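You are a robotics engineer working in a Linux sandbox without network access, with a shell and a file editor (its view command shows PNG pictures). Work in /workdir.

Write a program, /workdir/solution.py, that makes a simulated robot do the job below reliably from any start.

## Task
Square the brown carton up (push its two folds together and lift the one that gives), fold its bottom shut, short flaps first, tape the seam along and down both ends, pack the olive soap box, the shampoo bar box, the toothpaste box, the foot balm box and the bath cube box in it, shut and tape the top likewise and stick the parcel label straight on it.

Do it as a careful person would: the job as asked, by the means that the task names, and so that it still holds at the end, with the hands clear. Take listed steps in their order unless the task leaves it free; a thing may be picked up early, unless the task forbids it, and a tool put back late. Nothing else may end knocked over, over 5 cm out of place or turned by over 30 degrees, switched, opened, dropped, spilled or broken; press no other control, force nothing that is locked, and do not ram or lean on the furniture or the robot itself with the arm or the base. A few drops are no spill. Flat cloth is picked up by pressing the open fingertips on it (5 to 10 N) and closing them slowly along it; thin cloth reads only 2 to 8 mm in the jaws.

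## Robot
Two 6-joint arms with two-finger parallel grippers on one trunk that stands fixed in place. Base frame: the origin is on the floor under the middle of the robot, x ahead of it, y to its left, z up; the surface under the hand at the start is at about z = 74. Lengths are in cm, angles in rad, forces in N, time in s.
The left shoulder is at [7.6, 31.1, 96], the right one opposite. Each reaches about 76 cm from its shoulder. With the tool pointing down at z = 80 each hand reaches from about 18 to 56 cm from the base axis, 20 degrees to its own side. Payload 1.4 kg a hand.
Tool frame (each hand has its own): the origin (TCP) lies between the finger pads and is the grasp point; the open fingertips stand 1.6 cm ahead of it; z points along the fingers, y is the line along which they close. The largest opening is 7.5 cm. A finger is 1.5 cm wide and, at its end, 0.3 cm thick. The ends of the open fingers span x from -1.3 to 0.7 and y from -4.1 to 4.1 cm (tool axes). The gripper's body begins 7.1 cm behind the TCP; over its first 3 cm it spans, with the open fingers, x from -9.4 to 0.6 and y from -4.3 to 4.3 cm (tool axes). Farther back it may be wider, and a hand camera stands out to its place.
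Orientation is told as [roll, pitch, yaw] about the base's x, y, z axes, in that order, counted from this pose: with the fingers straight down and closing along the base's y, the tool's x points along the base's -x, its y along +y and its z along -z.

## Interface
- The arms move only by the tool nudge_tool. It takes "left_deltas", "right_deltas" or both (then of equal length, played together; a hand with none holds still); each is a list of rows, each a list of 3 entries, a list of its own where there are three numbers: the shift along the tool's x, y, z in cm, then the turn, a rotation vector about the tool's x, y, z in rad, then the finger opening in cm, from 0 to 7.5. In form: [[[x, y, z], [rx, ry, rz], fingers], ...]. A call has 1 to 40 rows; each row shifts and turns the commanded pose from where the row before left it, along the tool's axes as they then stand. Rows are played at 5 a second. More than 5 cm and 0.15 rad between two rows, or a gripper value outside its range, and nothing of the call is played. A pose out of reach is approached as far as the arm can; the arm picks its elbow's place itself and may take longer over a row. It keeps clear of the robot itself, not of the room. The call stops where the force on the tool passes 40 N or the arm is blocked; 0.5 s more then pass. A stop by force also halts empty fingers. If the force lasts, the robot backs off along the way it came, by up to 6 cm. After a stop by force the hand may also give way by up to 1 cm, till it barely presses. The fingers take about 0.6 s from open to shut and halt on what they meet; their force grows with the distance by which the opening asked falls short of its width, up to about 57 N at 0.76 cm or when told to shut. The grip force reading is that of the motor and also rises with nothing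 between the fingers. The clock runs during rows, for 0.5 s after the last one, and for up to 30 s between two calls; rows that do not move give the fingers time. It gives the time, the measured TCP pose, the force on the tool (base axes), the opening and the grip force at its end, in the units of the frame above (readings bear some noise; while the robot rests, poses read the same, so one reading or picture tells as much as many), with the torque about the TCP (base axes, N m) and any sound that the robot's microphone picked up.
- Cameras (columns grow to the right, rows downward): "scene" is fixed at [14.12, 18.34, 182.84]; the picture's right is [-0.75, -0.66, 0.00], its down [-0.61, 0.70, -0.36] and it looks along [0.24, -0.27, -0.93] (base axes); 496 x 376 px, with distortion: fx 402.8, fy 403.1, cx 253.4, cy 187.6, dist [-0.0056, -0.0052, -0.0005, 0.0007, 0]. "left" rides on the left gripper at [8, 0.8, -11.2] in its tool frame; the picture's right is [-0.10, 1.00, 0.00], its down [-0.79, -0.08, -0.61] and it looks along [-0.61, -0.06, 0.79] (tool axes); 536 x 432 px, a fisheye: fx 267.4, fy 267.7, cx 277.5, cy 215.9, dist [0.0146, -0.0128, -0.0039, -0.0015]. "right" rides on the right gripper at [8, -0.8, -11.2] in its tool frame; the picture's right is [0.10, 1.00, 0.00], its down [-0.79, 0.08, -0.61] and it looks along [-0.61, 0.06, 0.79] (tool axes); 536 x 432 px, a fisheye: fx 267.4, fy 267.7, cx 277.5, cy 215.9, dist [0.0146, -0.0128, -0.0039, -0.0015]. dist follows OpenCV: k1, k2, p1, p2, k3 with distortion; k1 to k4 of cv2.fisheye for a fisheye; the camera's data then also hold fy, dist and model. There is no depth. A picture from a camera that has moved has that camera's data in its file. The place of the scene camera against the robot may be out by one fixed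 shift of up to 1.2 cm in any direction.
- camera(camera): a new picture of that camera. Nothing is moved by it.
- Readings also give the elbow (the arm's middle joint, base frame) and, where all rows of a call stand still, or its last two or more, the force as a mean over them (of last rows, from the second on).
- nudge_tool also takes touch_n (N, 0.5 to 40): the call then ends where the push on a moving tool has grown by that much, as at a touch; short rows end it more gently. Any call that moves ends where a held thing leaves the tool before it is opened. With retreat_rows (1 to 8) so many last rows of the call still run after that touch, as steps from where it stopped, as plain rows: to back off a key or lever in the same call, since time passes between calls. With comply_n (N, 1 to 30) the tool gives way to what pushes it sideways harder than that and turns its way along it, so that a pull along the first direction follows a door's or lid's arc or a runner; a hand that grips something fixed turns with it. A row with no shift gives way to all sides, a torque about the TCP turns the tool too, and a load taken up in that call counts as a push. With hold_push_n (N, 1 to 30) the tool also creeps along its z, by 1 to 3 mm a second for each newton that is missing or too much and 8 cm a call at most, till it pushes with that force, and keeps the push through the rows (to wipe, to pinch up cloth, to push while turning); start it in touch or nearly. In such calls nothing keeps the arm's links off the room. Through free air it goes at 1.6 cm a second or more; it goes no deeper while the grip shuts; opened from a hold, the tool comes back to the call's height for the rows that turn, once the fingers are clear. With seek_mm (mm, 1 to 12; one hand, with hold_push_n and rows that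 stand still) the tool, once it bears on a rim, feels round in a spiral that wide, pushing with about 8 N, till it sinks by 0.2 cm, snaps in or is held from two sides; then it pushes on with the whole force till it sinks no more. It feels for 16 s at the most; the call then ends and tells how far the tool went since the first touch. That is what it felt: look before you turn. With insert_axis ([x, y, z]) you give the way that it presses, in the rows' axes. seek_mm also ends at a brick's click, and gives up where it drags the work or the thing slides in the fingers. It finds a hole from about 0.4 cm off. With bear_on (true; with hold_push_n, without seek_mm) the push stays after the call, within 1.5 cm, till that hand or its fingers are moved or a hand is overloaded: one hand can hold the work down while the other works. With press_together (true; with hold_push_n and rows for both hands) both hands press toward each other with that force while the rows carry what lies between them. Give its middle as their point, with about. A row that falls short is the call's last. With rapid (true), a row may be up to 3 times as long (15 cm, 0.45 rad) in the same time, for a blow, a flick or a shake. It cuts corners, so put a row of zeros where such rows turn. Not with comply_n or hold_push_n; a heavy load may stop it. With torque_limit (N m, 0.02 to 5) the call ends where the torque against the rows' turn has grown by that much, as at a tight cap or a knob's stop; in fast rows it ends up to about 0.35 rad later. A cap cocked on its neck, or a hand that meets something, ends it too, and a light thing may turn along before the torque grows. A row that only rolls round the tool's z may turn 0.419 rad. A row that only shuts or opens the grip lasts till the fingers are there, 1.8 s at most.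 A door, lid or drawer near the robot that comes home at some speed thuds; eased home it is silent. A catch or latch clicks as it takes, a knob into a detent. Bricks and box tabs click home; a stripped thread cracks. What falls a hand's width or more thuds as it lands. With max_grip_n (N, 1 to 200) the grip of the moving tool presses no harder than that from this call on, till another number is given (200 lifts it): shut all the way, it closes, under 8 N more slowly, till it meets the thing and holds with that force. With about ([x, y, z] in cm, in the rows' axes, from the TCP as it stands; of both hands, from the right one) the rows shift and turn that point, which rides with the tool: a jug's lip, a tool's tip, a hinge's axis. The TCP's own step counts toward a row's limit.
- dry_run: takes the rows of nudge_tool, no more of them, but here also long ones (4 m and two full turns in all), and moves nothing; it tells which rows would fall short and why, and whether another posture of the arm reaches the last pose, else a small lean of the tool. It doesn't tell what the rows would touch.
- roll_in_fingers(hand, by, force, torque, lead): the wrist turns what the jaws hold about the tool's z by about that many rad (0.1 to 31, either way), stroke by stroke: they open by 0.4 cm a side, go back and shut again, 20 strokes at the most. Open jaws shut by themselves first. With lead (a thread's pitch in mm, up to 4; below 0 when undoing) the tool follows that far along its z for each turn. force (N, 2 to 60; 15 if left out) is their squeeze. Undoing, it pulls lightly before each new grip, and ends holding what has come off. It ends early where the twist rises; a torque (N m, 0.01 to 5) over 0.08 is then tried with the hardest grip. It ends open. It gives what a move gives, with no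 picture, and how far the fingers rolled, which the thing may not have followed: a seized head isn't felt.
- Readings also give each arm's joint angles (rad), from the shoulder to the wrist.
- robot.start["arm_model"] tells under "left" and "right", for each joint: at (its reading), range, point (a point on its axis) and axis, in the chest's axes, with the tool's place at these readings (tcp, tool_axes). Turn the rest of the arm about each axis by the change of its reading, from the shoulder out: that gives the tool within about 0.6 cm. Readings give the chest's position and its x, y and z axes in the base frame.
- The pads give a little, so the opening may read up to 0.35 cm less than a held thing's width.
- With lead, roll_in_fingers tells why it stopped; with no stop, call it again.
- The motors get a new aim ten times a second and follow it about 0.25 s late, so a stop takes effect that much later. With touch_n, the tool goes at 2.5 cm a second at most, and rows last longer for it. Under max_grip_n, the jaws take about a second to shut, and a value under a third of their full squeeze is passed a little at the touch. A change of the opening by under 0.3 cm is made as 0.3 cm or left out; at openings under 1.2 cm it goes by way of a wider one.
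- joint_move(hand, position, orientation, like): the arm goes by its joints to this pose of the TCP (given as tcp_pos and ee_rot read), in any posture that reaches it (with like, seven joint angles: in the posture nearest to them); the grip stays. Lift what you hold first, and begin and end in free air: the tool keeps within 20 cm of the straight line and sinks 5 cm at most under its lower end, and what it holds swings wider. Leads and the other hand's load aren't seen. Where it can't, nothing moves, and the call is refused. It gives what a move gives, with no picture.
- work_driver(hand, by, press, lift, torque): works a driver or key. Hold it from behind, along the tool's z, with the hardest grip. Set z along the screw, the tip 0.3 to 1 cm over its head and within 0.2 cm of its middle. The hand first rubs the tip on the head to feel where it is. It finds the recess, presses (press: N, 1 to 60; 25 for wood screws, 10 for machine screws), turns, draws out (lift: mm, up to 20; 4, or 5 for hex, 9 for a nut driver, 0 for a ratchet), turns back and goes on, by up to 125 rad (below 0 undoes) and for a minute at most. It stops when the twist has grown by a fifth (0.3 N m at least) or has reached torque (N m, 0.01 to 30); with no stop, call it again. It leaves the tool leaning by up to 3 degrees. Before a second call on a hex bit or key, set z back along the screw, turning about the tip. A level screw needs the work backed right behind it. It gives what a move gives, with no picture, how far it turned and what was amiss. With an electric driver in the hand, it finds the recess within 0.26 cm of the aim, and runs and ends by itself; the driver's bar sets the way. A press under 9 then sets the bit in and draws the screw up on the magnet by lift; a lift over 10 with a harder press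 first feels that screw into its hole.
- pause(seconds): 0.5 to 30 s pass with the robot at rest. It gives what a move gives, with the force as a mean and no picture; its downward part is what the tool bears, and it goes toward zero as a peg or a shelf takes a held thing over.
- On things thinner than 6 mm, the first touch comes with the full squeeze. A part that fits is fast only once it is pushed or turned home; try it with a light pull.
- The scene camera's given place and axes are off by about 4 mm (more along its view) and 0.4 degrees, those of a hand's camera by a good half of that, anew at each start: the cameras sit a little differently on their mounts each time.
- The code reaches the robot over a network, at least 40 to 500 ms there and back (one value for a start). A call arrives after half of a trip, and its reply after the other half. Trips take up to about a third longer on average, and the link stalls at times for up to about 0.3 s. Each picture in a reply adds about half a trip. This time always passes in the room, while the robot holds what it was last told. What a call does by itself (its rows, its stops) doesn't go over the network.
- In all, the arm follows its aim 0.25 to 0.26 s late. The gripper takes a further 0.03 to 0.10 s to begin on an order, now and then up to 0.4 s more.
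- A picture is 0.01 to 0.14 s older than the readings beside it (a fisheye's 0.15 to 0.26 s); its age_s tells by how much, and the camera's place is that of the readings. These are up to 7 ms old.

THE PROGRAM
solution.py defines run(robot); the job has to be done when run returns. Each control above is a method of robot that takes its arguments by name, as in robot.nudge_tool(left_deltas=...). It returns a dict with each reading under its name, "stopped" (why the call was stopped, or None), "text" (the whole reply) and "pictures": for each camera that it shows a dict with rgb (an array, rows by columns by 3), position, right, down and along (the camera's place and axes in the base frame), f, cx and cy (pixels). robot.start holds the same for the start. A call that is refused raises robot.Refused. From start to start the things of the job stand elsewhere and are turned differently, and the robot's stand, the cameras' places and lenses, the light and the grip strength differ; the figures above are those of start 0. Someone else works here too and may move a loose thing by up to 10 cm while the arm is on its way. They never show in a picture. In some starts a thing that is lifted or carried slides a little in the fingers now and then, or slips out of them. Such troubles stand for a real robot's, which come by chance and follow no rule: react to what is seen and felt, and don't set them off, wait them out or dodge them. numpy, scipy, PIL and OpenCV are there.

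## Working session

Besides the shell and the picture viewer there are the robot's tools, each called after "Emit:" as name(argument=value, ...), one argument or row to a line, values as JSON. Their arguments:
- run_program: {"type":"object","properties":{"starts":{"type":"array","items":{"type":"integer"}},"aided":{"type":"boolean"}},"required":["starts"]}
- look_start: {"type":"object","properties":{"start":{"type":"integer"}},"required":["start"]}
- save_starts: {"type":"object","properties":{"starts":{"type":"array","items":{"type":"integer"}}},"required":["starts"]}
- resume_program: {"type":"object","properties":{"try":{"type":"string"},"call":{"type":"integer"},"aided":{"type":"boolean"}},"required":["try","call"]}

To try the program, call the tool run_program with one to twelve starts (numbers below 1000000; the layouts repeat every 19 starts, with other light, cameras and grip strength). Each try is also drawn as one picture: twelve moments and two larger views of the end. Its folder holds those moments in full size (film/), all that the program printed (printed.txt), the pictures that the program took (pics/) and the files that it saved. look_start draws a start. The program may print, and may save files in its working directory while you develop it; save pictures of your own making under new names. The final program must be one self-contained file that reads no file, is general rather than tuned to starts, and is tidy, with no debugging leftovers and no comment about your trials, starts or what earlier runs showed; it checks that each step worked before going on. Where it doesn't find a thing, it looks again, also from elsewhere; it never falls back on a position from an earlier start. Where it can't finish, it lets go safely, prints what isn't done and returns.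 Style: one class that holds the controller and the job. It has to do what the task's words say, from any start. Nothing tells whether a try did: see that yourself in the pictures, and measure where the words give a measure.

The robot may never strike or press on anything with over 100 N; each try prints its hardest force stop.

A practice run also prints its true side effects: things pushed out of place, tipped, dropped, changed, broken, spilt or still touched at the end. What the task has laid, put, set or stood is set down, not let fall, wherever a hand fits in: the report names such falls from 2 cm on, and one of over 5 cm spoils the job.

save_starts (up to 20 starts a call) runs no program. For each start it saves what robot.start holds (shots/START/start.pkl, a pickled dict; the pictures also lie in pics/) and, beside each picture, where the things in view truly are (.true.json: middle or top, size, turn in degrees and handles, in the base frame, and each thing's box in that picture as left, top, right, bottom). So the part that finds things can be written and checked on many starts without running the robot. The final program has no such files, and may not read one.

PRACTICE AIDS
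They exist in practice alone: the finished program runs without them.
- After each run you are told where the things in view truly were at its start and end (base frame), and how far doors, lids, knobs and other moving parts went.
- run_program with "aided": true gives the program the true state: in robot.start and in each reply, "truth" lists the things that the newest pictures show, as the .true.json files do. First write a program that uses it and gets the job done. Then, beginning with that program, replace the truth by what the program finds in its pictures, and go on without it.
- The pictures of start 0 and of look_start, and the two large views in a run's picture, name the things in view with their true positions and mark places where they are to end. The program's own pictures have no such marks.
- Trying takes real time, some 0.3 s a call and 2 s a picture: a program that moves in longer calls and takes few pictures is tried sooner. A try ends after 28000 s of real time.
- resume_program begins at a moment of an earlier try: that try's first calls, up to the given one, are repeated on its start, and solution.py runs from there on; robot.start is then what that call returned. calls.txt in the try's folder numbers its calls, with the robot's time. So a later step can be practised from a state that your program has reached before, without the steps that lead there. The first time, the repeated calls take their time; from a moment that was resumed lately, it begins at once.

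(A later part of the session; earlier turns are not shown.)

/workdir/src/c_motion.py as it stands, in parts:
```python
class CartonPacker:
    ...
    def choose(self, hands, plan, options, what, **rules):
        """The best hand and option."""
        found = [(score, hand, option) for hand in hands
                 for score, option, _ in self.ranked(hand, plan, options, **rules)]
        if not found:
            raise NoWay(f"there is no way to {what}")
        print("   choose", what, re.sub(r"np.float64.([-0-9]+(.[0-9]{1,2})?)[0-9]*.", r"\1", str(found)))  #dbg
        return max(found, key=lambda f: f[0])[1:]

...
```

```bash
cd /workdir; awk '/== tape1/,0' runs/080_start236/log.txt | grep -v "find\[" | sed 's/np.float64//g' | cut -c1-210 | head -36; echo; awk '/== open/,/== fold1/' runs/080_start236/log.txt | grep "flap \|TROUBLE\|SEE\|slip" | cut -c1-170 | head -20
```

```text
== tape1 call 269 t=645
   cpu 67
   choose stop the carton's foot [(-0.42, 'right', (60, 50, 0))]
   pair tip the carton -0.29 {'left': (0, 40, 15), 'right': (60, 50, 0)} ['(0.30 5.83)', '(0.53 5.97)']
      still (1.00 0.00)
  T272 slid wall=88 bbf=90 btf=1 ftf=1 lbf=97 rbf=96 ([38.8, -11.6, 87.1], -29.0, 90) 
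       r: e=(-0.1 0.0 0.2) f=(1.0 1.0 -1.2) g=0.0 
  T273 tilted wall=88 bbf=90 btf=1 fbf=90 ftf=1 lbf=97 rbf=96 ([36.8, -14.9, 86.3], -31.0, 69) 
       l: e=(0.2 0.1 -0.1) f=(0.1 0.1 -0.3) g=0.0 r: e=(-0.1 0.0 0.2) f=(1.1 1.3 -1.3) g=0.0 
  T276 over wall=88 bbf=90 btf=1 fbf=90 lbf=96 rbf=96 ([33.3, -20.7, 80.5], -31.0, 30) 
       l: e=(0.1 0.1 0.3) f=(0.2 -0.8 -0.8) g=0.0 r: e=(0.2 -0.1 0.1) f=(0.1 0.3 -0.4) g=0.0 
  T277 down wall=88 bbf=90 btf=1 fbf=90 lbf=95 rbf=95 ([34.1, -20.0, 74.2], -30.0, 0) 
       l: e=(0.1 0.1 0.3) f=(0.2 -0.7 -0.8) g=0.0 r: e=(0.2 -0.1 0.2) f=(0.8 1.2 -1.5) g=0.0 
      top 0 (1.00 0.00)
      top 1 (1.00 0.00)
      top 0 (1.00 0.00)
      top -1 (1.00 0.00)
   SEE[280] (38.4 -13.0 82.3) yaw -29 sh 90 fl (-1 5 -8 0) agree 0.97 sup 1.00 (1.20 0.87 1.20 0.84) | err (4.3 7.0) yaw 0.6 sh 0.0  [34.1, -20.0, 74.2] | exp (-5.4 -9.8) 1 -0
   choose stand the carton up [(-3.71, 'right', ((0, -30, 30, 1), 168.38, (40.0, 0.0)))]
      still (1.00 0.38)
  T286 gripped wall=88 bbf=90 btf=1 fbf=90 lbf=95 rbf=95 ([36.9, -15.5, 74.2], -28.0, 0) 
       r: e=(-0.1 -0.1 -0.0) f=(2.4 1.4 -1.6) g=0.0 
!! TROUBLE turn 286 the carton's flap is not in the fingers | None | stand_up < turn_over < attempt
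Trouble: the carton's flap is not in the fingers.
      top 0 (1.00 0.00)
      top -1 (1.00 0.00)
      top 0 (1.00 0.00)
      top 1 (1.00 0.00)
   SEE[290] (41.1 -8.4 82.3) yaw -28 sh 90 fl (-2 -2 7 1) agree 0.96 sup 0.99 (1.21 0.90 1.19 0.87) | err (4.2 7.1) yaw -0.3 sh 0.0  [36.9, -15.5, 74.2] | exp (-2.7 -4.6) -1 -0
   choose stand the carton up [(-2.39, 'left', ((0, -60, 20, 1), -12.682910288647662, (40.0, 0.0))), (-3.64, 'right', ((0, -30, 30, 1), 167.31, (40.0, 0.0)))]
      still (1.00 0.28)
  T296 gripped wall=88 bbf=90 btf=1 fbf=90 lbf=95 rbf=94 ([39.8, -11.8, 74.2], -24.0, 0) 
       l: e=(-0.3 -0.2 -0.5) f=(1.8 -0.8 1.5) g=0.0 
!! TROUBLE turn 296 the carton's flap is not in the fingers | None | stand_up < turn_over < attempt
Trouble: the carton's flap is not in the fingers.
      top 0 (1.00 0.00)

   SEE[150] (41.2 -4.2 87.1) yaw -90 sh 90 fl (91 -1 97 -1) agree 0.97 sup 0.82 (1.18) | err (-0.1 0.6) yaw 0.1 sh 0.0  [33.1, -4.8, 87.1] | exp (-0.0 -0.0) 0 -0
   SEE[159] (40.4 -7.0 87.1) yaw -31 sh 88 fl (103 -1 94 -0) agree 0.96 sup 0.74 (1.14 0.84) | err (-0.3 0.7) yaw -0.3 sh 0.0  [36.2, -14.6, 87.1] | exp (0.1 0.0) 0 2
      slip ['(1.08)', '(0.06)']
      flap 162 (-2.2 6.6 -0.1 -0.2) (-2.4 6.7 0.1 -0.4) bbf=-1 fbf=-1 lbf=97 rbf=96 [36.2, -14.6, 87.1]
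      flap 163 (3.2 6.3 2.5 0.3) (6.6 6.3 1.7 -0.1) fbf=6 bbf=5 lbf=97 rbf=96 [36.1, -14.4, 87.1]
      flap 164 (8.7 6.6 3.9 -0.3) (11.3 6.5 4.9 -0.1) fbf=10 bbf=10 lbf=97 rbf=96 [36.1, -14.4, 87.1]
      flap 165 (13.0 5.9 5.5 0.2) (18.0 6.3 6.3 -0.2) bbf=14 fbf=17 lbf=97 rbf=96 [36.1, -14.4, 87.1]
      flap 166 (19.3 6.0 7.0 1.0) (23.4 6.2 6.5 0.1) bbf=20 fbf=22 lbf=97 rbf=96 [36.1, -14.4, 87.1]
      flap 167 (31.1 6.3 6.2 1.9) (29.8 6.3 6.2 0.2) bbf=31 fbf=29 lbf=97 rbf=96 [36.1, -14.4, 87.1]
      flap 168 (39.1 6.3 6.4 2.7) (40.4 6.2 6.2 0.1) bbf=39 fbf=40 lbf=97 rbf=96 [36.1, -14.4, 87.1]
      flap 169 (48.3 6.3 6.4 2.3) (49.9 6.1 5.6 -0.4) bbf=48 fbf=49 lbf=97 rbf=96 [36.1, -14.5, 87.1]
      flap 170 (60.8 6.4 5.3 1.1) (58.7 6.1 5.4 -0.3) bbf=60 fbf=58 lbf=97 rbf=96 [36.1, -14.5, 87.1]
      flap 171 (67.9 6.2 5.2 -0.1) (68.2 6.1 5.2 -1.1) bbf=67 fbf=68 lbf=97 rbf=96 [36.1, -14.5, 87.1]
      flap 172 (76.3 5.8 4.9 -0.8) (76.2 6.1 5.4 -2.0) bbf=76 fbf=76 lbf=97 rbf=96 [36.1, -14.5, 87.1]
!! TROUBLE fold1 174 a long flap does not go down | None | fold_down < shut_long_flaps < fold_shut < attempt
Trouble: a long flap does not go down.
   SEE[180] (40.4 -7.1 87.1) yaw -32 sh 89 fl (103 48 88 47) agree 0.96 sup 0.82 (1.05 0.79 1.03 1.05 1.10 1.15 1.07) | err (-0.1 0.6) yaw 0.3 sh 0.0  [36.0, -14.5, 87.1]
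   choose fold a long flap [(-0.02, 'right', (-5, (100, 70, 0)))]
      slip ['(0.02)']
      flap 182 (-2.0 7.0 1.4 -0.8) fbf=47 rbf=96 bbf=47 lbf=97 [36.0, -14.5, 87.1]
```

```bash
cd /workdir; awk '/== tape1/,0' runs/080_start229/log.txt | grep -v "find\[\|  top " | sed 's/np.float64//g' | cut -c1-230 | head -30; grep -n "^ *28[4-9]\|^ *29[0-2]" runs/080_start229/calls.txt | cut -c1-200; awk '/== open/,/== fold1/' runs/080_start236/log.txt | grep -A1 "pushed" | cut -c1-170 | sed -n 4,6p;  awk '/== fold1/,/== tape1/' runs/080_start229/log.txt | grep -v "  R[0-9]\|flap " | cut -c1-170 | head -24
```

```text
== tape1 call 278 t=608
   cpu 67
   choose stop the carton's foot [(-0.42, 'right', (60, 50, 0))]
   pair tip the carton -0.29 {'left': (0, 40, 15), 'right': (90, 50, 0)} ['(0.32 5.76)', '(0.50 2.95)']
      still (1.00 0.00)
  T281 slid wall=88 bbf=90 ftf=1 lbf=98 ltf=-1 rbf=97 ([37.4, -10.5, 87.1], -33.0, 90) 
       r: e=(0.1 0.1 0.1) f=(-0.0 -0.5 0.2) g=0.0 
  T282 tilted wall=88 bbf=90 fbf=90 ftf=1 lbf=98 rbf=97 ([35.1, -13.9, 86.3], -34.0, 69) 
       l: e=(0.1 0.1 -0.3) f=(0.2 -0.2 0.2) g=0.0 r: e=(0.1 0.1 0.1) f=(0.1 -0.3 0.2) g=0.0 
  T285 over wall=88 bbf=90 fbf=90 lbf=98 rbf=97 ([31.4, -19.4, 80.7], -34.0, 31) 
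       l: e=(0.1 0.1 -0.3) f=(0.3 -0.2 0.1) g=0.0 r: e=(0.3 0.1 -0.2) f=(-1.3 -2.2 2.0) g=0.0 
  T286 down wall=88 bbf=90 fbf=90 lbf=98 rbf=97 ([33.3, -16.7, 74.2], -32.0, 0) 
       l: e=(0.1 0.1 -0.3) f=(0.2 0.0 0.1) g=0.0 r: e=(0.1 0.2 -0.1) f=(-1.7 -2.7 2.8) g=0.0 
!! TROUBLE turn 287 a move fell short: right hand out of reach, approached as far as the arm can: row 1 (row 1: the arm would meet the robot's body; short by 0.9 cm and 0.0 rad) | None | play < play < move < tip_over
Trouble: a move fell short: right hand out of reach, approached as far as the arm can: row 1 (row 1: the arm would meet the robot's body; short by 0.9 cm and 0.0 rad).
!! TROUBLE turn 291 a move fell short: right hand out of reach, approached as far as the arm can: row 1 (row 1: the arm would meet the robot's body; short by 1.4 cm and 0.0 rad) | None | play < play < move < back_off
Trouble: a move fell short: right hand out of reach, approached as far as the arm can: row 1 (row 1: the arm would meet the robot's body; short by 1.4 cm and 0.0 rad).
!! TROUBLE turn 295 a move fell short: right hand out of reach, approached as far as the arm can: row 1 (row 1: the arm would meet the robot's body; short by 1.4 cm and 0.0 rad) | None | play < play < move < back_off
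Trouble: a move fell short: right hand out of reach, approached as far as the arm can: row 1 (row 1: the arm would meet the robot's body; short by 1.4 cm and 0.0 rad).
!! TROUBLE turn 298 a move fell short: right hand out of reach, approached as far as the arm can: row 1 (row 1: the arm would meet the robot's body; short by 1.4 cm and 0.0 rad) | None | play < play < move < back_off
Trouble: a move fell short: right hand out of reach, approached as far as the arm can: row 1 (row 1: the arm would meet the robot's body; short by 1.4 cm and 0.0 rad).
!! TROUBLE turn 301 a move fell short: right hand out of reach, approached as far as the arm can: row 1 (row 1: the arm would meet the robot's body; short by 1.4 cm and 0.0 rad) | None | play < play < move < back_off
Trouble: a move fell short: right hand out of reach, approached as far as the arm can: row 1 (row 1: the arm would meet the robot's body; short by 1.4 cm and 0.0 rad).
284:284 624.1 s nudge_tool
285:285 627.5 s nudge_tool
286:286 631.1 s nudge_tool
287:287 632.0 s nudge_tool
288:288 633.4 s nudge_tool
289:289 634.8 s nudge_tool
290:290 636.2 s nudge_tool
291:291 637.0 s nudge_tool
292:292 638.4 s nudge_tool
  T173 pushed wall=88 bbf=78 fbf=84 ftf=2 lbf=97 rbf=96 ([36.1, -14.5, 87.1], -32.0, 90) 
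       l: e=(0.0 0.0 -0.0) f=(0.0 -0.0 -0.0) g=0.0 r: e=(0.0 -0.0 -0.0) f=(-0.0 0.0 -0.0) g=0.0 stopped in row 7 (left hand): the arm was blocked (hand on something outsi
--
== fold1 call 179 t=415
   cpu 52
   find[180s] gun 0.67/0.99/(-0.0) (35 -51 21) err (-0.3 -0.3 -0.2)
   find[182h] gun 0.00/0.92/(0.6) (35 -51 21) err (-0.2 -0.6 -0.3)
  T185 gun wall=0 ftf=2 ([35.7, -13.7, 87.1], -32.0, 90) 
       r: e=(-0.1 -0.0 0.1) f=(0.8 0.2 -0.4) g=2.18 
!! TROUBLE tape1 186 the gun has slipped out of the fingers | stopped in row 5 (right hand): the held thing left the tool; the commanded pose is now the measured one | pl
Trouble: the gun has slipped out of the fingers.
      top 1 (0.58 0.00)
   SEE[190] (39.8 -6.9 87.1) yaw -32 sh 89 fl (100 52 91 52) agree 0.97 sup 0.86 (1.18 0.92 1.14 1.16 1.14 1.16 1.15) | err (-0.4 -0.0) yaw -0.1 sh 0.0  [35.7, -13.7, 87.
   find[190s] gun 0.62/0.99/(-0.0) (35 -52 25) err (-0.3 -0.4 -0.3)
   find[190s] olive s 0.00/0.96/(-0.0) (58 25 -6) err (-0.3 -0.0 0.4)
   find[190s] shampoo 0.00/0.95/(0.0) (41 43 111) err (-0.4 -0.0 0.5)
   find[190s] toothpa 0.00/1.00/(0.0) (37 25 170) err (-0.4 -0.1 -0.0)
   find[190s] foot ba 0.00/0.99/(-0.0) (49 46 22) err (-0.4 -0.2 2.7)
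   find[190s] bath cu 0.00/0.93/(-0.0) (49 33 58) err (-0.3 -0.2 -0.3)
      slip ['(1.13)']
  T200 pushed wall=89 bbf=91 fbf=51 ftf=2 lbf=97 ltf=-1 rbf=97 ([35.2, -14.1, 87.1], -33.0, 90) 
       l: e=(-0.3 0.5 -1.0) f=(0.1 -0.4 -12.7) g=0.0 
      slip ['(0.00)']
  T211 pushed wall=89 bbf=91 fbf=91 ftf=2 lbf=98 ltf=-1 rbf=97 ([35.2, -14.1, 87.1], -33.0, 90) 
       r: e=(-0.1 0.1 -0.3) f=(-0.2 -0.6 -14.8) g=0.0 
      top 1 (0.57 0.00)
   SEE[215] (39.5 -7.5 87.1) yaw -33 sh 88 fl (98 55 89 55) agree 0.97 sup 0.87 (1.18 0.92 1.09 1.10 1.14 1.16 1.14) | err (-0.4 -0.1) yaw 0.3 sh 0.0  [35.2, -14.1, 87.1]
```

```bash
cd /workdir; awk '/== survey/,0' runs/080_start238/log.txt | grep -i "oliv\|TROUBLE\|   [lr]: " | grep -v "^Trouble" | sed 's/np.float64//g' | cut -c1-190 | head -34; echo; awk '/== survey/,0' runs/080_start246/log.txt | grep -i "oliv\|TROUBLE\|foot\|MOVED" | grep -v "^Trouble" | sed 's/np.float64//g' | cut -c1-190 | head -50
```

```text
       r: e=(-0.3 -0.0 -0.1) f=(0.1 0.3 -0.2) g=2.17 
       l: e=(0.1 -0.1 0.3) f=(0.2 -0.2 -1.6) g=5.7 
       l: e=(-0.3 0.2 -0.2) f=(0.2 -0.2 0.2) g=4.5 
       l: e=(0.1 0.2 0.2) f=(1.5 -0.7 -1.1) g=4.9 
   choose move the olive soap box [(-3.21, 'right', ((2, -50, 2.99, -15), ((40.0, 7.0, 75.5), 30), 0))]
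   find[91h] olive s 0.00/0.94/(0.1) (67 -5 80) err (0.0 -0.0 -0.0)
   !! near right -1.6 olive soap box in fingers<pick<put_aside
  T93 picked olive soap box wall=2  ([49.0, -12.0, 74.2], -90.0, 0) 
       r: e=(0.2 0.1 0.4) f=(0.7 0.5 -0.7) g=6.03 
!! TROUBLE room 93 the olive soap box is not in the fingers | None | pick < put_aside < fetch < clear_site
   !! near right 0.3 olive soap box in fingers<withdraw<attempt
   find[98s] olive s 0.00/0.93/(-0.0) (67 -6 78) err (-0.2 -0.7 0.3)
   choose move the olive soap box [(-3.13, 'right', ((2, -50, 2.99, -15), ((40.0, 7.0, 75.5), 30), 0))]
   find[100h] olive s 0.00/0.91/(0.1) (67 -5 77) err (0.1 -0.1 -0.6)
   !! near right -1.6 olive soap box in fingers<pick<put_aside
  T102 picked olive soap box wall=2  ([49.0, -12.0, 74.2], -90.0, 0) 
       r: e=(-0.3 -0.1 -0.6) f=(-0.8 -0.6 1.0) g=6.0 
!! TROUBLE room 103 the olive soap box has slipped out of the fingers | stopped in row 4 (right hand): the held thing left the tool; the commanded pose is now the measured one | play < play 
   find[108s] olive s 0.50/0.90/(-0.0) (67 -7 65) err (-0.2 -0.6 0.1)
   choose move the olive soap box [(-2.15, 'right', ((2, -45, 2.99, -15), ((40.0, 7.0, 75.5), 30), 0))]
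   find[110h] olive s 0.00/0.94/(0.1) (67 -6 65) err (0.0 -0.2 -0.2)
   !! near right -1.7 olive soap box in fingers<pick<put_aside
  T112 picked olive soap box wall=2  ([49.0, -12.0, 74.2], -90.0, 0) 
       r: e=(0.0 -0.1 0.1) f=(0.2 0.1 -0.4) g=6.05 
!! TROUBLE room 112 the olive soap box is not in the fingers | None | pick < put_aside < fetch < clear_site
   !! near right 0.4 olive soap box in fingers<withdraw<attempt
   find[117s] olive s 0.00/0.90/(-0.0) (67 -7 64) err (-0.3 -0.6 -0.0)
   choose move the olive soap box [(-2.17, 'right', ((2, -45, 2.99, -15), ((40.0, 7.0, 75.5), 30), 0))]
   find[119h] olive s 0.00/0.94/(0.1) (67 -6 64) err (0.0 -0.2 0.3)
   !! near right -1.7 olive soap box in fingers<pick<put_aside
  T121 picked olive soap box wall=2  ([49.0, -12.0, 74.2], -90.0, 0) 
       r: e=(0.2 0.0 0.0) f=(0.5 0.2 -0.1) g=6.03 
!! TROUBLE room 121 the olive soap box is not in the fingers | None | pick < put_aside < fetch < clear_site
   !! near right 0.4 olive soap box in fingers<withdraw<attempt

   choose move the olive soap box [(-3.38, 'left', ((2, 20, -2.99, 15), ((55.0, 31.0, 75.5), 60), 180))]
   find[60h] olive s 0.00/0.93/(0.3) (19 9 23) err (-1.2 0.7 0.7)
  T62 picked olive soap box wall=2  ([29.0, -17.0, 74.2], -90.0, 0) 
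!! TROUBLE room 63 the olive soap box has slipped out of the fingers | stopped in row 5 (left hand): the held thing left the tool; the commanded pose is now the measured one | play < play < 
   find[68s] olive s 0.48/0.95/(0.0) (23 9 29) err (-0.8 0.7 -1.5)
   find[68s] foot ba 0.00/0.97/(-0.0) (52 -8 144) err (-0.7 0.8 1.3)
   choose move the olive soap box [(-2.62, 'left', ((2, 20, 0, 0), ((58.0, 31.0, 75.5), 60), 180))]
   find[70h] olive s 0.00/0.87/(0.2) (23 9 30) err (-1.3 0.7 -0.7)
  T72 picked olive soap box wall=2  ([29.0, -17.0, 74.2], -90.0, 0) 
   laid[77] olive s (58 31 -119) err (-1.4 1.6 0.1)
   choose move the foot balm box [(0.32, 'right', ((0, -20, 0, 0), ((28.0, 4.0, 75.5), 0), 0))]
   find[98h] foot ba 0.00/1.00/(-0.0) (52 -8 143) err (-0.3 0.9 0.2)
   !! near right -1.9 foot balm box in fingers<pick<put_aside
  T100 picked foot balm box wall=2  ([29.0, -17.0, 74.2], -90.0, 0) 
   laid[105] foot ba (28 4 -50) err (-0.9 0.8 0.2)
   !! near right -1.2 foot balm box in push_round<fetch<clear_site
   find[110s] foot ba 0.69/0.94/(-0.0) (27 5 -42) err (-0.8 0.7 -0.2)
   find[114s] foot ba 0.71/0.94/(-0.0) (27 3 -40) err (-0.8 0.7 0.3)
   find[118s] foot ba 0.70/0.94/(-0.0) (26 2 -42) err (-0.8 0.6 0.4)
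   find[130s] foot ba 0.69/0.89/(0.0) (25 2 -41) err (-0.7 0.6 1.1)
   find[134s] foot ba 0.68/0.86/(0.0) (24 1 -42) err (-0.8 0.6 2.3)
   find[138s] foot ba 0.67/0.89/(0.0) (23 -0 -43) err (-0.8 0.6 3.9)
   find[142s] foot ba 0.68/0.92/(0.0) (23 -1 -48) err (-0.9 0.6 4.5)
!! TROUBLE room 142 there is no way to move the foot balm box | None | choose < put_aside < fetch < clear_site
   find[144s] olive s 0.00/0.96/(0.0) (59 30 -120) err (-0.7 1.1 -1.3)
   find[144s] foot ba 0.00/0.92/(0.0) (23 -1 -49) err (-0.9 0.6 3.1)
   find[148s] foot ba 0.69/0.92/(0.0) (22 -2 -55) err (-0.8 0.7 2.1)
   find[152s] foot ba 0.69/0.90/(-0.0) (21 -2 -60) err (-0.8 0.6 1.9)
!! TROUBLE room 153 there is no way to reach the foot balm box | None | push_round < fetch < clear_site < make_room
   find[155s] olive s 0.00/0.96/(-0.0) (59 30 -120) err (-0.7 1.1 -1.5)
   find[155s] foot ba 0.00/0.90/(0.0) (21 -2 -61) err (-0.8 0.6 1.3)
!! TROUBLE room 156 there is no way to reach the foot balm box | None | push_round < fetch < clear_site < make_room
   find[158s] olive s 0.00/0.96/(-0.0) (59 30 -120) err (-0.7 1.1 -1.4)
   find[158s] foot ba 0.00/0.91/(-0.0) (21 -2 -61) err (-0.8 0.6 1.0)
!! TROUBLE room 159 there is no way to reach the foot balm box | None | push_round < fetch < clear_site < make_room
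```

```bash
cd /workdir; wc -l src/*.py
```

```text
   288 src/a_head.py
   300 src/b_sight.py
   335 src/c_motion.py
   256 src/d_see.py
   242 src/dev.py
   263 src/e_job.py
   306 src/f_flaps.py
   153 src/g_boxes.py
   152 src/h_clear.py
    85 src/i_gun.py
    93 src/j_label.py
   194 src/y_job.py
     4 src/z_run.py
  2671 total
```

```bash
cd /workdir; cat src/a_head.py
```

```text
"""Makes up a flat carton, tapes its bottom, packs five boxes, tapes its top and labels it."""
import contextlib
import functools
import itertools
import re
from collections import namedtuple

import cv2
import numpy as np
from scipy import ndimage
from scipy.optimize import least_squares, minimize
from scipy.spatial.transform import Rotation

# ---- the robot (cm, N, rad; angles whose names end in _deg or that go to `turned` are degrees) ----
UP = np.array([0.0, 0.0, 1.0])
AHEAD = np.array([1.0, 0.0, 0.0])
SIDE = {"left": 1.0, "right": -1.0}
OTHER = {"left": "right", "right": "left"}
TOOL_DOWN = np.diag([-1.0, 1.0, -1.0])
LIMITS = np.array([[-2.58, 3.01], [-1.53, 2.05], [0.04, 3.05], [-1.53, 1.53], [0.04, 3.10], [-2.05, 2.05]])
STIFFNESS = np.array([80.0, 80.0, 80.0, 10.0, 10.0, 10.0]) * 100  # N cm / rad
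MOST_LEAD = 11.0  # how far a command may lie beyond the tool before the arm counts as blocked
PARKED = np.array([-1.25, -0.1, 1.5, 1.35, 1.57, 0.0])
WORKING = np.array([0.0, 0.5, 1.7, 0.8, 1.57, 0.0])
SHOULDERS = {hand: np.array([6.0, 30.0 * side, 96.0]) for hand, side in SIDE.items()}
TIP = np.array([-0.25, 0.0, 1.6])  # between the fingertips, tool axes
CAMERA = np.array([8.0, 0.0, -11.2])
TABLE = 74.0

# An arm: which side it is on, its shoulder, its true less its read joint angles, and how far its camera sits from
# its given place (tool axes).
Arm = namedtuple("Arm", "side shoulder offsets eye")
AS_READ = {hand: Arm(side, SHOULDERS[hand], np.zeros(6), np.zeros(3)) for hand, side in SIDE.items()}
# A tool pose with the finger opening, and the force that the tool is to put on things at its point `at`.
Aim = namedtuple("Aim", "p R gap push at", defaults=(None,) * 5)
Block = namedtuple("Block", "centre R half")
Load = namedtuple("Load", "balls centre weight")
# The carton: the middle of its walls; axes along its length, its width and up to the flaps that are next to be shut;
# the angle between its walls; whether the other end is shut; how far the next flaps are bent in, side by side.
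Tube = namedtuple("Tube", "centre R shear shut flaps")
PLATE = Block(np.array([5.0, 0.0, 83.5]), np.eye(3), np.array([10.5, 40.5, 5.5]))  # on which the arms stand

# The postures (spin, forward, sideways) in which a hand's camera looks at the flat carton, where, and from how far.
SIGHTINGS = ((180, 0, 0, 0, 0, 28), (120, 0, -25, 5, 6, 25), (90, 15, 0, -4, -4, 30), (90, 45, 25, 6, 0, 26),
             (150, 30, 25, 8, -4, 26), (180, -15, 0, 6, 10, 24), (210, 30, -25, 8, 12, 26), (270, 45, -25, 3, -3, 27),
             (270, 15, 0, -5, 6, 30), (240, 0, 25, 0, 0, 26), (180, 15, 0, 12, 20, 32))

# ---- the things ----
LONG, WIDE, FLAP, CARD = 11.5, 8.0, 8.0, 0.35  # the carton's half length and half width inside, a flap, the card
HINGE = (4.7, 5.1)  # the creases of the short and the long flaps, from the middle of the walls
CARTON = ("carton", "walls", "short flaps", "long flaps")
BOXES = {"olive soap box": (8.2, 5.4, 3.0), "shampoo bar box": (5.8, 5.6, 3.0), "toothpaste box": (12.5, 3.6, 3.0),
         "foot balm box": (5.2, 5.0, 3.6), "bath cube box": (8.5, 4.6, 3.2)}
# Where the boxes go, in this order: how far toward the carton's left end, on which side of its middle, the inner
# edge's distance from that, how far the box leans when it is let go, and on how high a box it lies.
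PLACES = {"shampoo bar box": (-7.3, 1, 1.0, 24, 0), "foot balm box": (-7.5, -1, 0.7, 14, 0),
          "olive soap box": (0.7, 1, 1.1, 22, 0), "bath cube box": (0.6, -1, 0.7, 12, 0),
          "toothpaste box": (-3.5, 1, 1.6, 12, 3.0)}
GUN_GRIP = np.array([-5.6, -1.66, -0.3])  # in the gun's axes: x to its nose, y to its roll, z off its side plate
GUN_ROLLER = np.array([14.15, -4.8, 0.0])
GUN_BALLS = np.array([(x, -1.66, 0, 1.8) for x in (-14, -11.5, -9)] + [(14.15, -4.8, z, 1.2) for z in (-1.7, 0, 1.7)]
                     + [(3.7 + 2.6 * np.cos(a), 1.05 + 2.6 * np.sin(a), 0, 2.8) for a in np.arange(6) * np.pi / 3]
                     + [(10.5, -3.3, z, 1.6) for z in (-1.4, 1.4)])
# Where the carton lies or stands, and its yaw: to be squared up, for its short flaps, for the tape, to be packed.
SITES = {"flat": (44.5, -11.0, -101), "fold": (41.0, -4.0, -90), "tape": (40.5, -7.0, -31), "pack": (40.0, 0.0, -41)}
LABEL = (11.4, 7.6, 0.02)


class Trouble(Exception):
    """A step that could not be done."""


class NoWay(Trouble):
    """A step for which the arms have no posture; nothing has been moved."""


def unit(v):
    v = np.asarray(v, float)
    return v / np.linalg.norm(v, axis=-1, keepdims=True)


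def turned(axis, degrees):
    return cv2.Rodrigues(unit(axis) * np.radians(degrees))[0]


def rotvec(R):
    return Rotation.from_matrix(R).as_rotvec()


def heading(degrees):
    return np.array([np.cos(np.radians(degrees)), np.sin(np.radians(degrees)), 0.0])


def bearing(v):
    return float(np.degrees(np.arctan2(v[1], v[0])))


def wrapped(degrees, period=360.0):
    return (degrees + period / 2) % period - period / 2


def frame(z, x):
    """Axes with this z, and x as near the given one as can be."""
    z = unit(z)
    x = unit(np.asarray(x, float) - np.dot(x, z) * z)
    return np.column_stack([x, np.cross(z, x), z])


def leaning(toward, degrees, x):
    """Axes of a tool that points down, but by so many degrees toward a level direction."""
    return frame(unit(toward) * np.sin(np.radians(degrees)) - UP * np.cos(np.radians(degrees)), x)


def tilted(spin, forward, sideways, ahead=AHEAD):
    """Axes of a tool with its x spun from a level direction, that points so far along it and to the left of it."""
    down = frame(-UP, turned(UP, spin) @ ahead)
    return turned(ahead, sideways) @ turned(np.cross(ahead, UP), forward) @ down


def blended(a, b, t):
    return a @ cv2.Rodrigues(rotvec(a.T @ b) * t)[0]


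def graded(values, best=0.0, per=np.inf):
    """Values to choose from, each with a cost that grows away from the best."""
    return [(abs(value - best) / per, value) for value in values]


def choices(*lists):
    return sorted(((sum(cost for cost, _ in pick), tuple(value for _, value in pick))
                   for pick in itertools.product(*lists)), key=lambda choice: choice[0])


FLAP_POSTURES = choices(graded(range(90, 271, 15), 180, 300), graded(range(0, 51, 10), 40, 50),
                        graded(range(-45, 46, 15), 0, 60))


def fingertip(point, R, gap=None, push=None, at=TIP):
    """The aim that puts the tool's point `at` on `point`."""
    return Aim(np.asarray(point, float) - R @ at, R, gap, push, at)


def dot(a, b):
    return np.sum(a * b, axis=-1)


def inverse_kinematics(arm, p, R):
    """Joint angles for tool poses, and how far they are from any limit (below zero: out of reach)."""
    s, x, z = arm.side, R[..., 0], R[..., 2]
    w = p - 4.4 * x - 16.62 * z - arm.shoulder
    swing = np.arctan2(w[..., 1], w[..., 0])
    out = np.stack([np.cos(swing), np.sin(swing), 0 * swing], -1)
    pitch = (np.arctan2(dot(z, out), z[..., 2]) + np.pi / 2) % (2 * np.pi) - np.pi / 2
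    r = dot(w, out) - 2.0 - 7.4 * np.sin(pitch)
    h = w[..., 2] - 7.4 * np.cos(pitch)
    upper, fore, crank = 26.4, np.hypot(6.0, 24.5), np.arctan2(6.0, 24.5)
    span = np.hypot(r, h)
    bend = np.arccos(np.clip((span ** 2 - upper ** 2 - fore ** 2) / (2 * upper * fore), -1, 1))
    shoulder = np.arctan2(r, h) - np.arctan2(fore * np.sin(bend), upper + fore * np.cos(bend))
    across = np.cos(pitch)[..., None] * out - np.sin(pitch)[..., None] * UP
    q = np.stack([-s * swing, shoulder, bend + crank, pitch - shoulder - bend - crank,
                  np.arccos(np.clip(-s * dot(z, np.cross(UP, out)), -1, 1)),
                  -s * np.arctan2(dot(np.cross(across, x), z), dot(across, x))], -1) - arm.offsets
    stretch = np.minimum((upper + fore - span) / 10, 0.64 * (q[..., 2] - crank) * np.abs(q[..., 2] - crank))
    stops = np.minimum(q - LIMITS[:, 0], LIMITS[:, 1] - q).min(-1)
    return q, np.minimum.reduce([stops, stretch, np.sin(q[..., 4]) - 0.12])


def chain(arm, q):
    """Points and axes of the six joints, and the tool's pose, for joint angles."""
    s, q = arm.side, (q + arm.offsets)[..., None]
    swing = -s * q[..., 0, :]
    out = np.concatenate([np.cos(swing), np.sin(swing), 0 * swing], -1)
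    side = np.cross(UP, out)

    def along(angle):
        return np.sin(angle) * out + np.cos(angle) * UP

    fore = q[..., 1, :] + q[..., 2, :]
    pitch = fore + q[..., 3, :]
    base = arm.shoulder + 0 * out
    shoulder = base + 2 * out
    elbow = shoulder + 26.4 * along(q[..., 1, :])
    knuckle = elbow + 24.5 * along(fore) - 6 * along(fore + np.pi / 2)
    wrist = knuckle + 7.4 * along(pitch)
    across = along(pitch + np.pi / 2)
    z = -s * np.cos(q[..., 4, :]) * side + np.sin(q[..., 4, :]) * along(pitch)
    x = np.cos(q[..., 5, :]) * across - s * np.sin(q[..., 5, :]) * np.cross(z, across)
    points = np.stack([base, shoulder, elbow, knuckle, wrist, wrist], -2)
    axes = np.stack([-s * UP + 0 * out, side, side, side, -s * across, -s * z], -2)
    return points, axes, wrist + 4.4 * x + 16.62 * z, np.stack([x, np.cross(z, x), z], -1)


def joint_torques(arm, q, point, force):
    points, axes = chain(arm, q)[:2]
    return np.cross(axes, point - points) @ force


def hand_balls(gap):
    """The gripper with its camera as balls (x, y, z, radius) in tool axes."""
    balls = [(-4.4, 0, z, 3.0) for z in (-11.5, -14.5, -17.5)]
    balls += [(x, y, -8.0, 1.6) for x in (-7.9, -5.6, -3.2, -0.9) for y in (-3.3, -1.1, 1.1, 3.3)]
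    balls += [(9.0, 0, -11.7, 1.8), (6.5, 0, -12.5, 1.2), (4.0, 0, -13.0, 1.5), (1.2, 0, -13.5, 1.9)]
    for z, back, thick in ((1.3, -1.1, 0.4), (0.2, -1.9, 0.7), (-1.0, -3.0, 1.0), (-2.4, -4.3, 1.5),
                           (-4.0, -5.9, 2.3), (-5.6, -8.6, 3.0)):
        r = thick / 2
        for x in np.linspace(back + r, 0.6 - r, 2 if z > 0 else 3):
            balls += [(x, side * (gap / 2 + r), z, r) for side in (-1, 1)]
    return np.array(balls)


def arm_balls(arm, q, tool):
    """Centres and radii of balls that cover an arm and what is given in its tool axes."""
    points, axes, p, R = chain(arm, q)
    shoulder, elbow, knuckle, wrist = (points[..., k, :] for k in (1, 2, 3, 4))
    outward = arm.side * axes[..., 4, :]
    crank = np.cross(unit(knuckle - elbow), axes[..., 2, :])
    links = [(shoulder + (elbow - shoulder) * t, 4.5) for t in (0.4, 0.6, 0.8, 1.0)]
    links += [(elbow + (knuckle - elbow) * t + crank * 5 * (1 - t), 4.0) for t in (0.15, 0.35, 0.55, 0.7, 0.85, 1.0)]
    links += [(wrist, 3.7), (wrist + 4.0 * outward, 3.9), (wrist + 7.0 * outward, 3.9)]
    centres = np.concatenate([np.stack([c for c, _ in links], -2),
                              p[..., None, :] + tool[:, :3] @ np.swapaxes(R, -1, -2)], -2)
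    return centres, np.concatenate([[r for _, r in links], tool[:, 3]])


def block_distance(block, points):
    beyond = np.abs((points - block.centre) @ block.R) - block.half
    return np.linalg.norm(np.maximum(beyond, 0), axis=-1) + np.minimum(beyond.max(-1), 0)


def side_of(tube, k):
    """The middle of a wall's upper crease, and the way out of the wall. Sides 0 and 2 are the carton's ends."""
    slant = heading(tube.shear)
    sign = 1 if k < 2 else -1
    out = sign * (np.array([0.0, 1.0, 0.0]) if k % 2 else np.cross(slant, UP))
    middle = sign * (WIDE * slant if k % 2 else LONG * AHEAD) + out * CARD / 2
    return tube.centre + tube.R @ (middle + HINGE[k % 2] * UP), tube.R @ out


def flap_of(tube, k, bent=None, end=1):
    """A flap at the upper end (1) or the lower one (-1)."""
    crease, out = side_of(tube, k)
    axis = end * tube.R[:, 2]
    R = turned(np.cross(out, axis), tube.flaps[k] if bent is None else bent) @ frame(axis, out)
    crease = crease + (1 - end) * HINGE[k % 2] * axis
    return Block(crease + R[:, 2] * FLAP / 2, R, np.array([CARD / 2, (WIDE, LONG)[k % 2] - CARD, FLAP / 2]))


def panels(tube):
    """The four walls, the four lower flaps and the four upper ones."""
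    walls = [Block(crease - HINGE[k % 2] * tube.R[:, 2], frame(tube.R[:, 2], out),
                   np.array([CARD / 2, (WIDE, LONG)[k % 2], HINGE[k % 2]]))
             for k, (crease, out) in enumerate(side_of(tube, k) for k in range(4))]
    return walls + [flap_of(tube, k, 90 * tube.shut, -1) for k in range(4)] + [flap_of(tube, k) for k in range(4)]


def corners(blocks):
    signs = np.array(list(itertools.product((-1, 1), repeat=3)))
    return np.vstack([block.centre + (signs * block.half) @ block.R.T for block in blocks])


def on_table(tube, lift=0.0):
    return tube._replace(centre=tube.centre + (TABLE + lift - corners(panels(tube))[:, 2].min()) * UP)


def tumbled(tube):
    """The other ways in which a carton can rest when it has rolled over its long edges."""
    ways = [on_table(tube._replace(R=turned(tube.R[:, 0], angle) @ tube.R)) for angle in (90, 180, 270)]
    return [way for way in ways if tube.shut or way.R[2, 2] > -0.5]


def part_shut(tube):
    """A standing carton with its upper flaps at each stage of being shut."""
    first, second = (bent if 50 < bent < 105 else 90 for bent in tube.flaps[::2])
    stages = [(0, 0, 0, 0), (first, 0, second, 0), (90, 50, 90, 0), (90, 0, 90, 50), (90, 50, 90, 50), (90, 90, 90, 90)]
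    return [on_table(tube._replace(flaps=flaps)) for flaps in stages]


def outline(blocks, step=2.0):
    """Points along all edges of these blocks."""
    points = []
    for block in blocks:
        for axis in range(3):
            line = np.linspace(-1, 1, int(2 * block.half[axis] / step) + 2)
            grid = np.meshgrid(*(line if k == axis else (-1, 1) for k in range(3)))
            points.append(block.centre + (np.stack(grid, -1).reshape(-1, 3) * block.half) @ block.R.T)
    return np.vstack(points)
```

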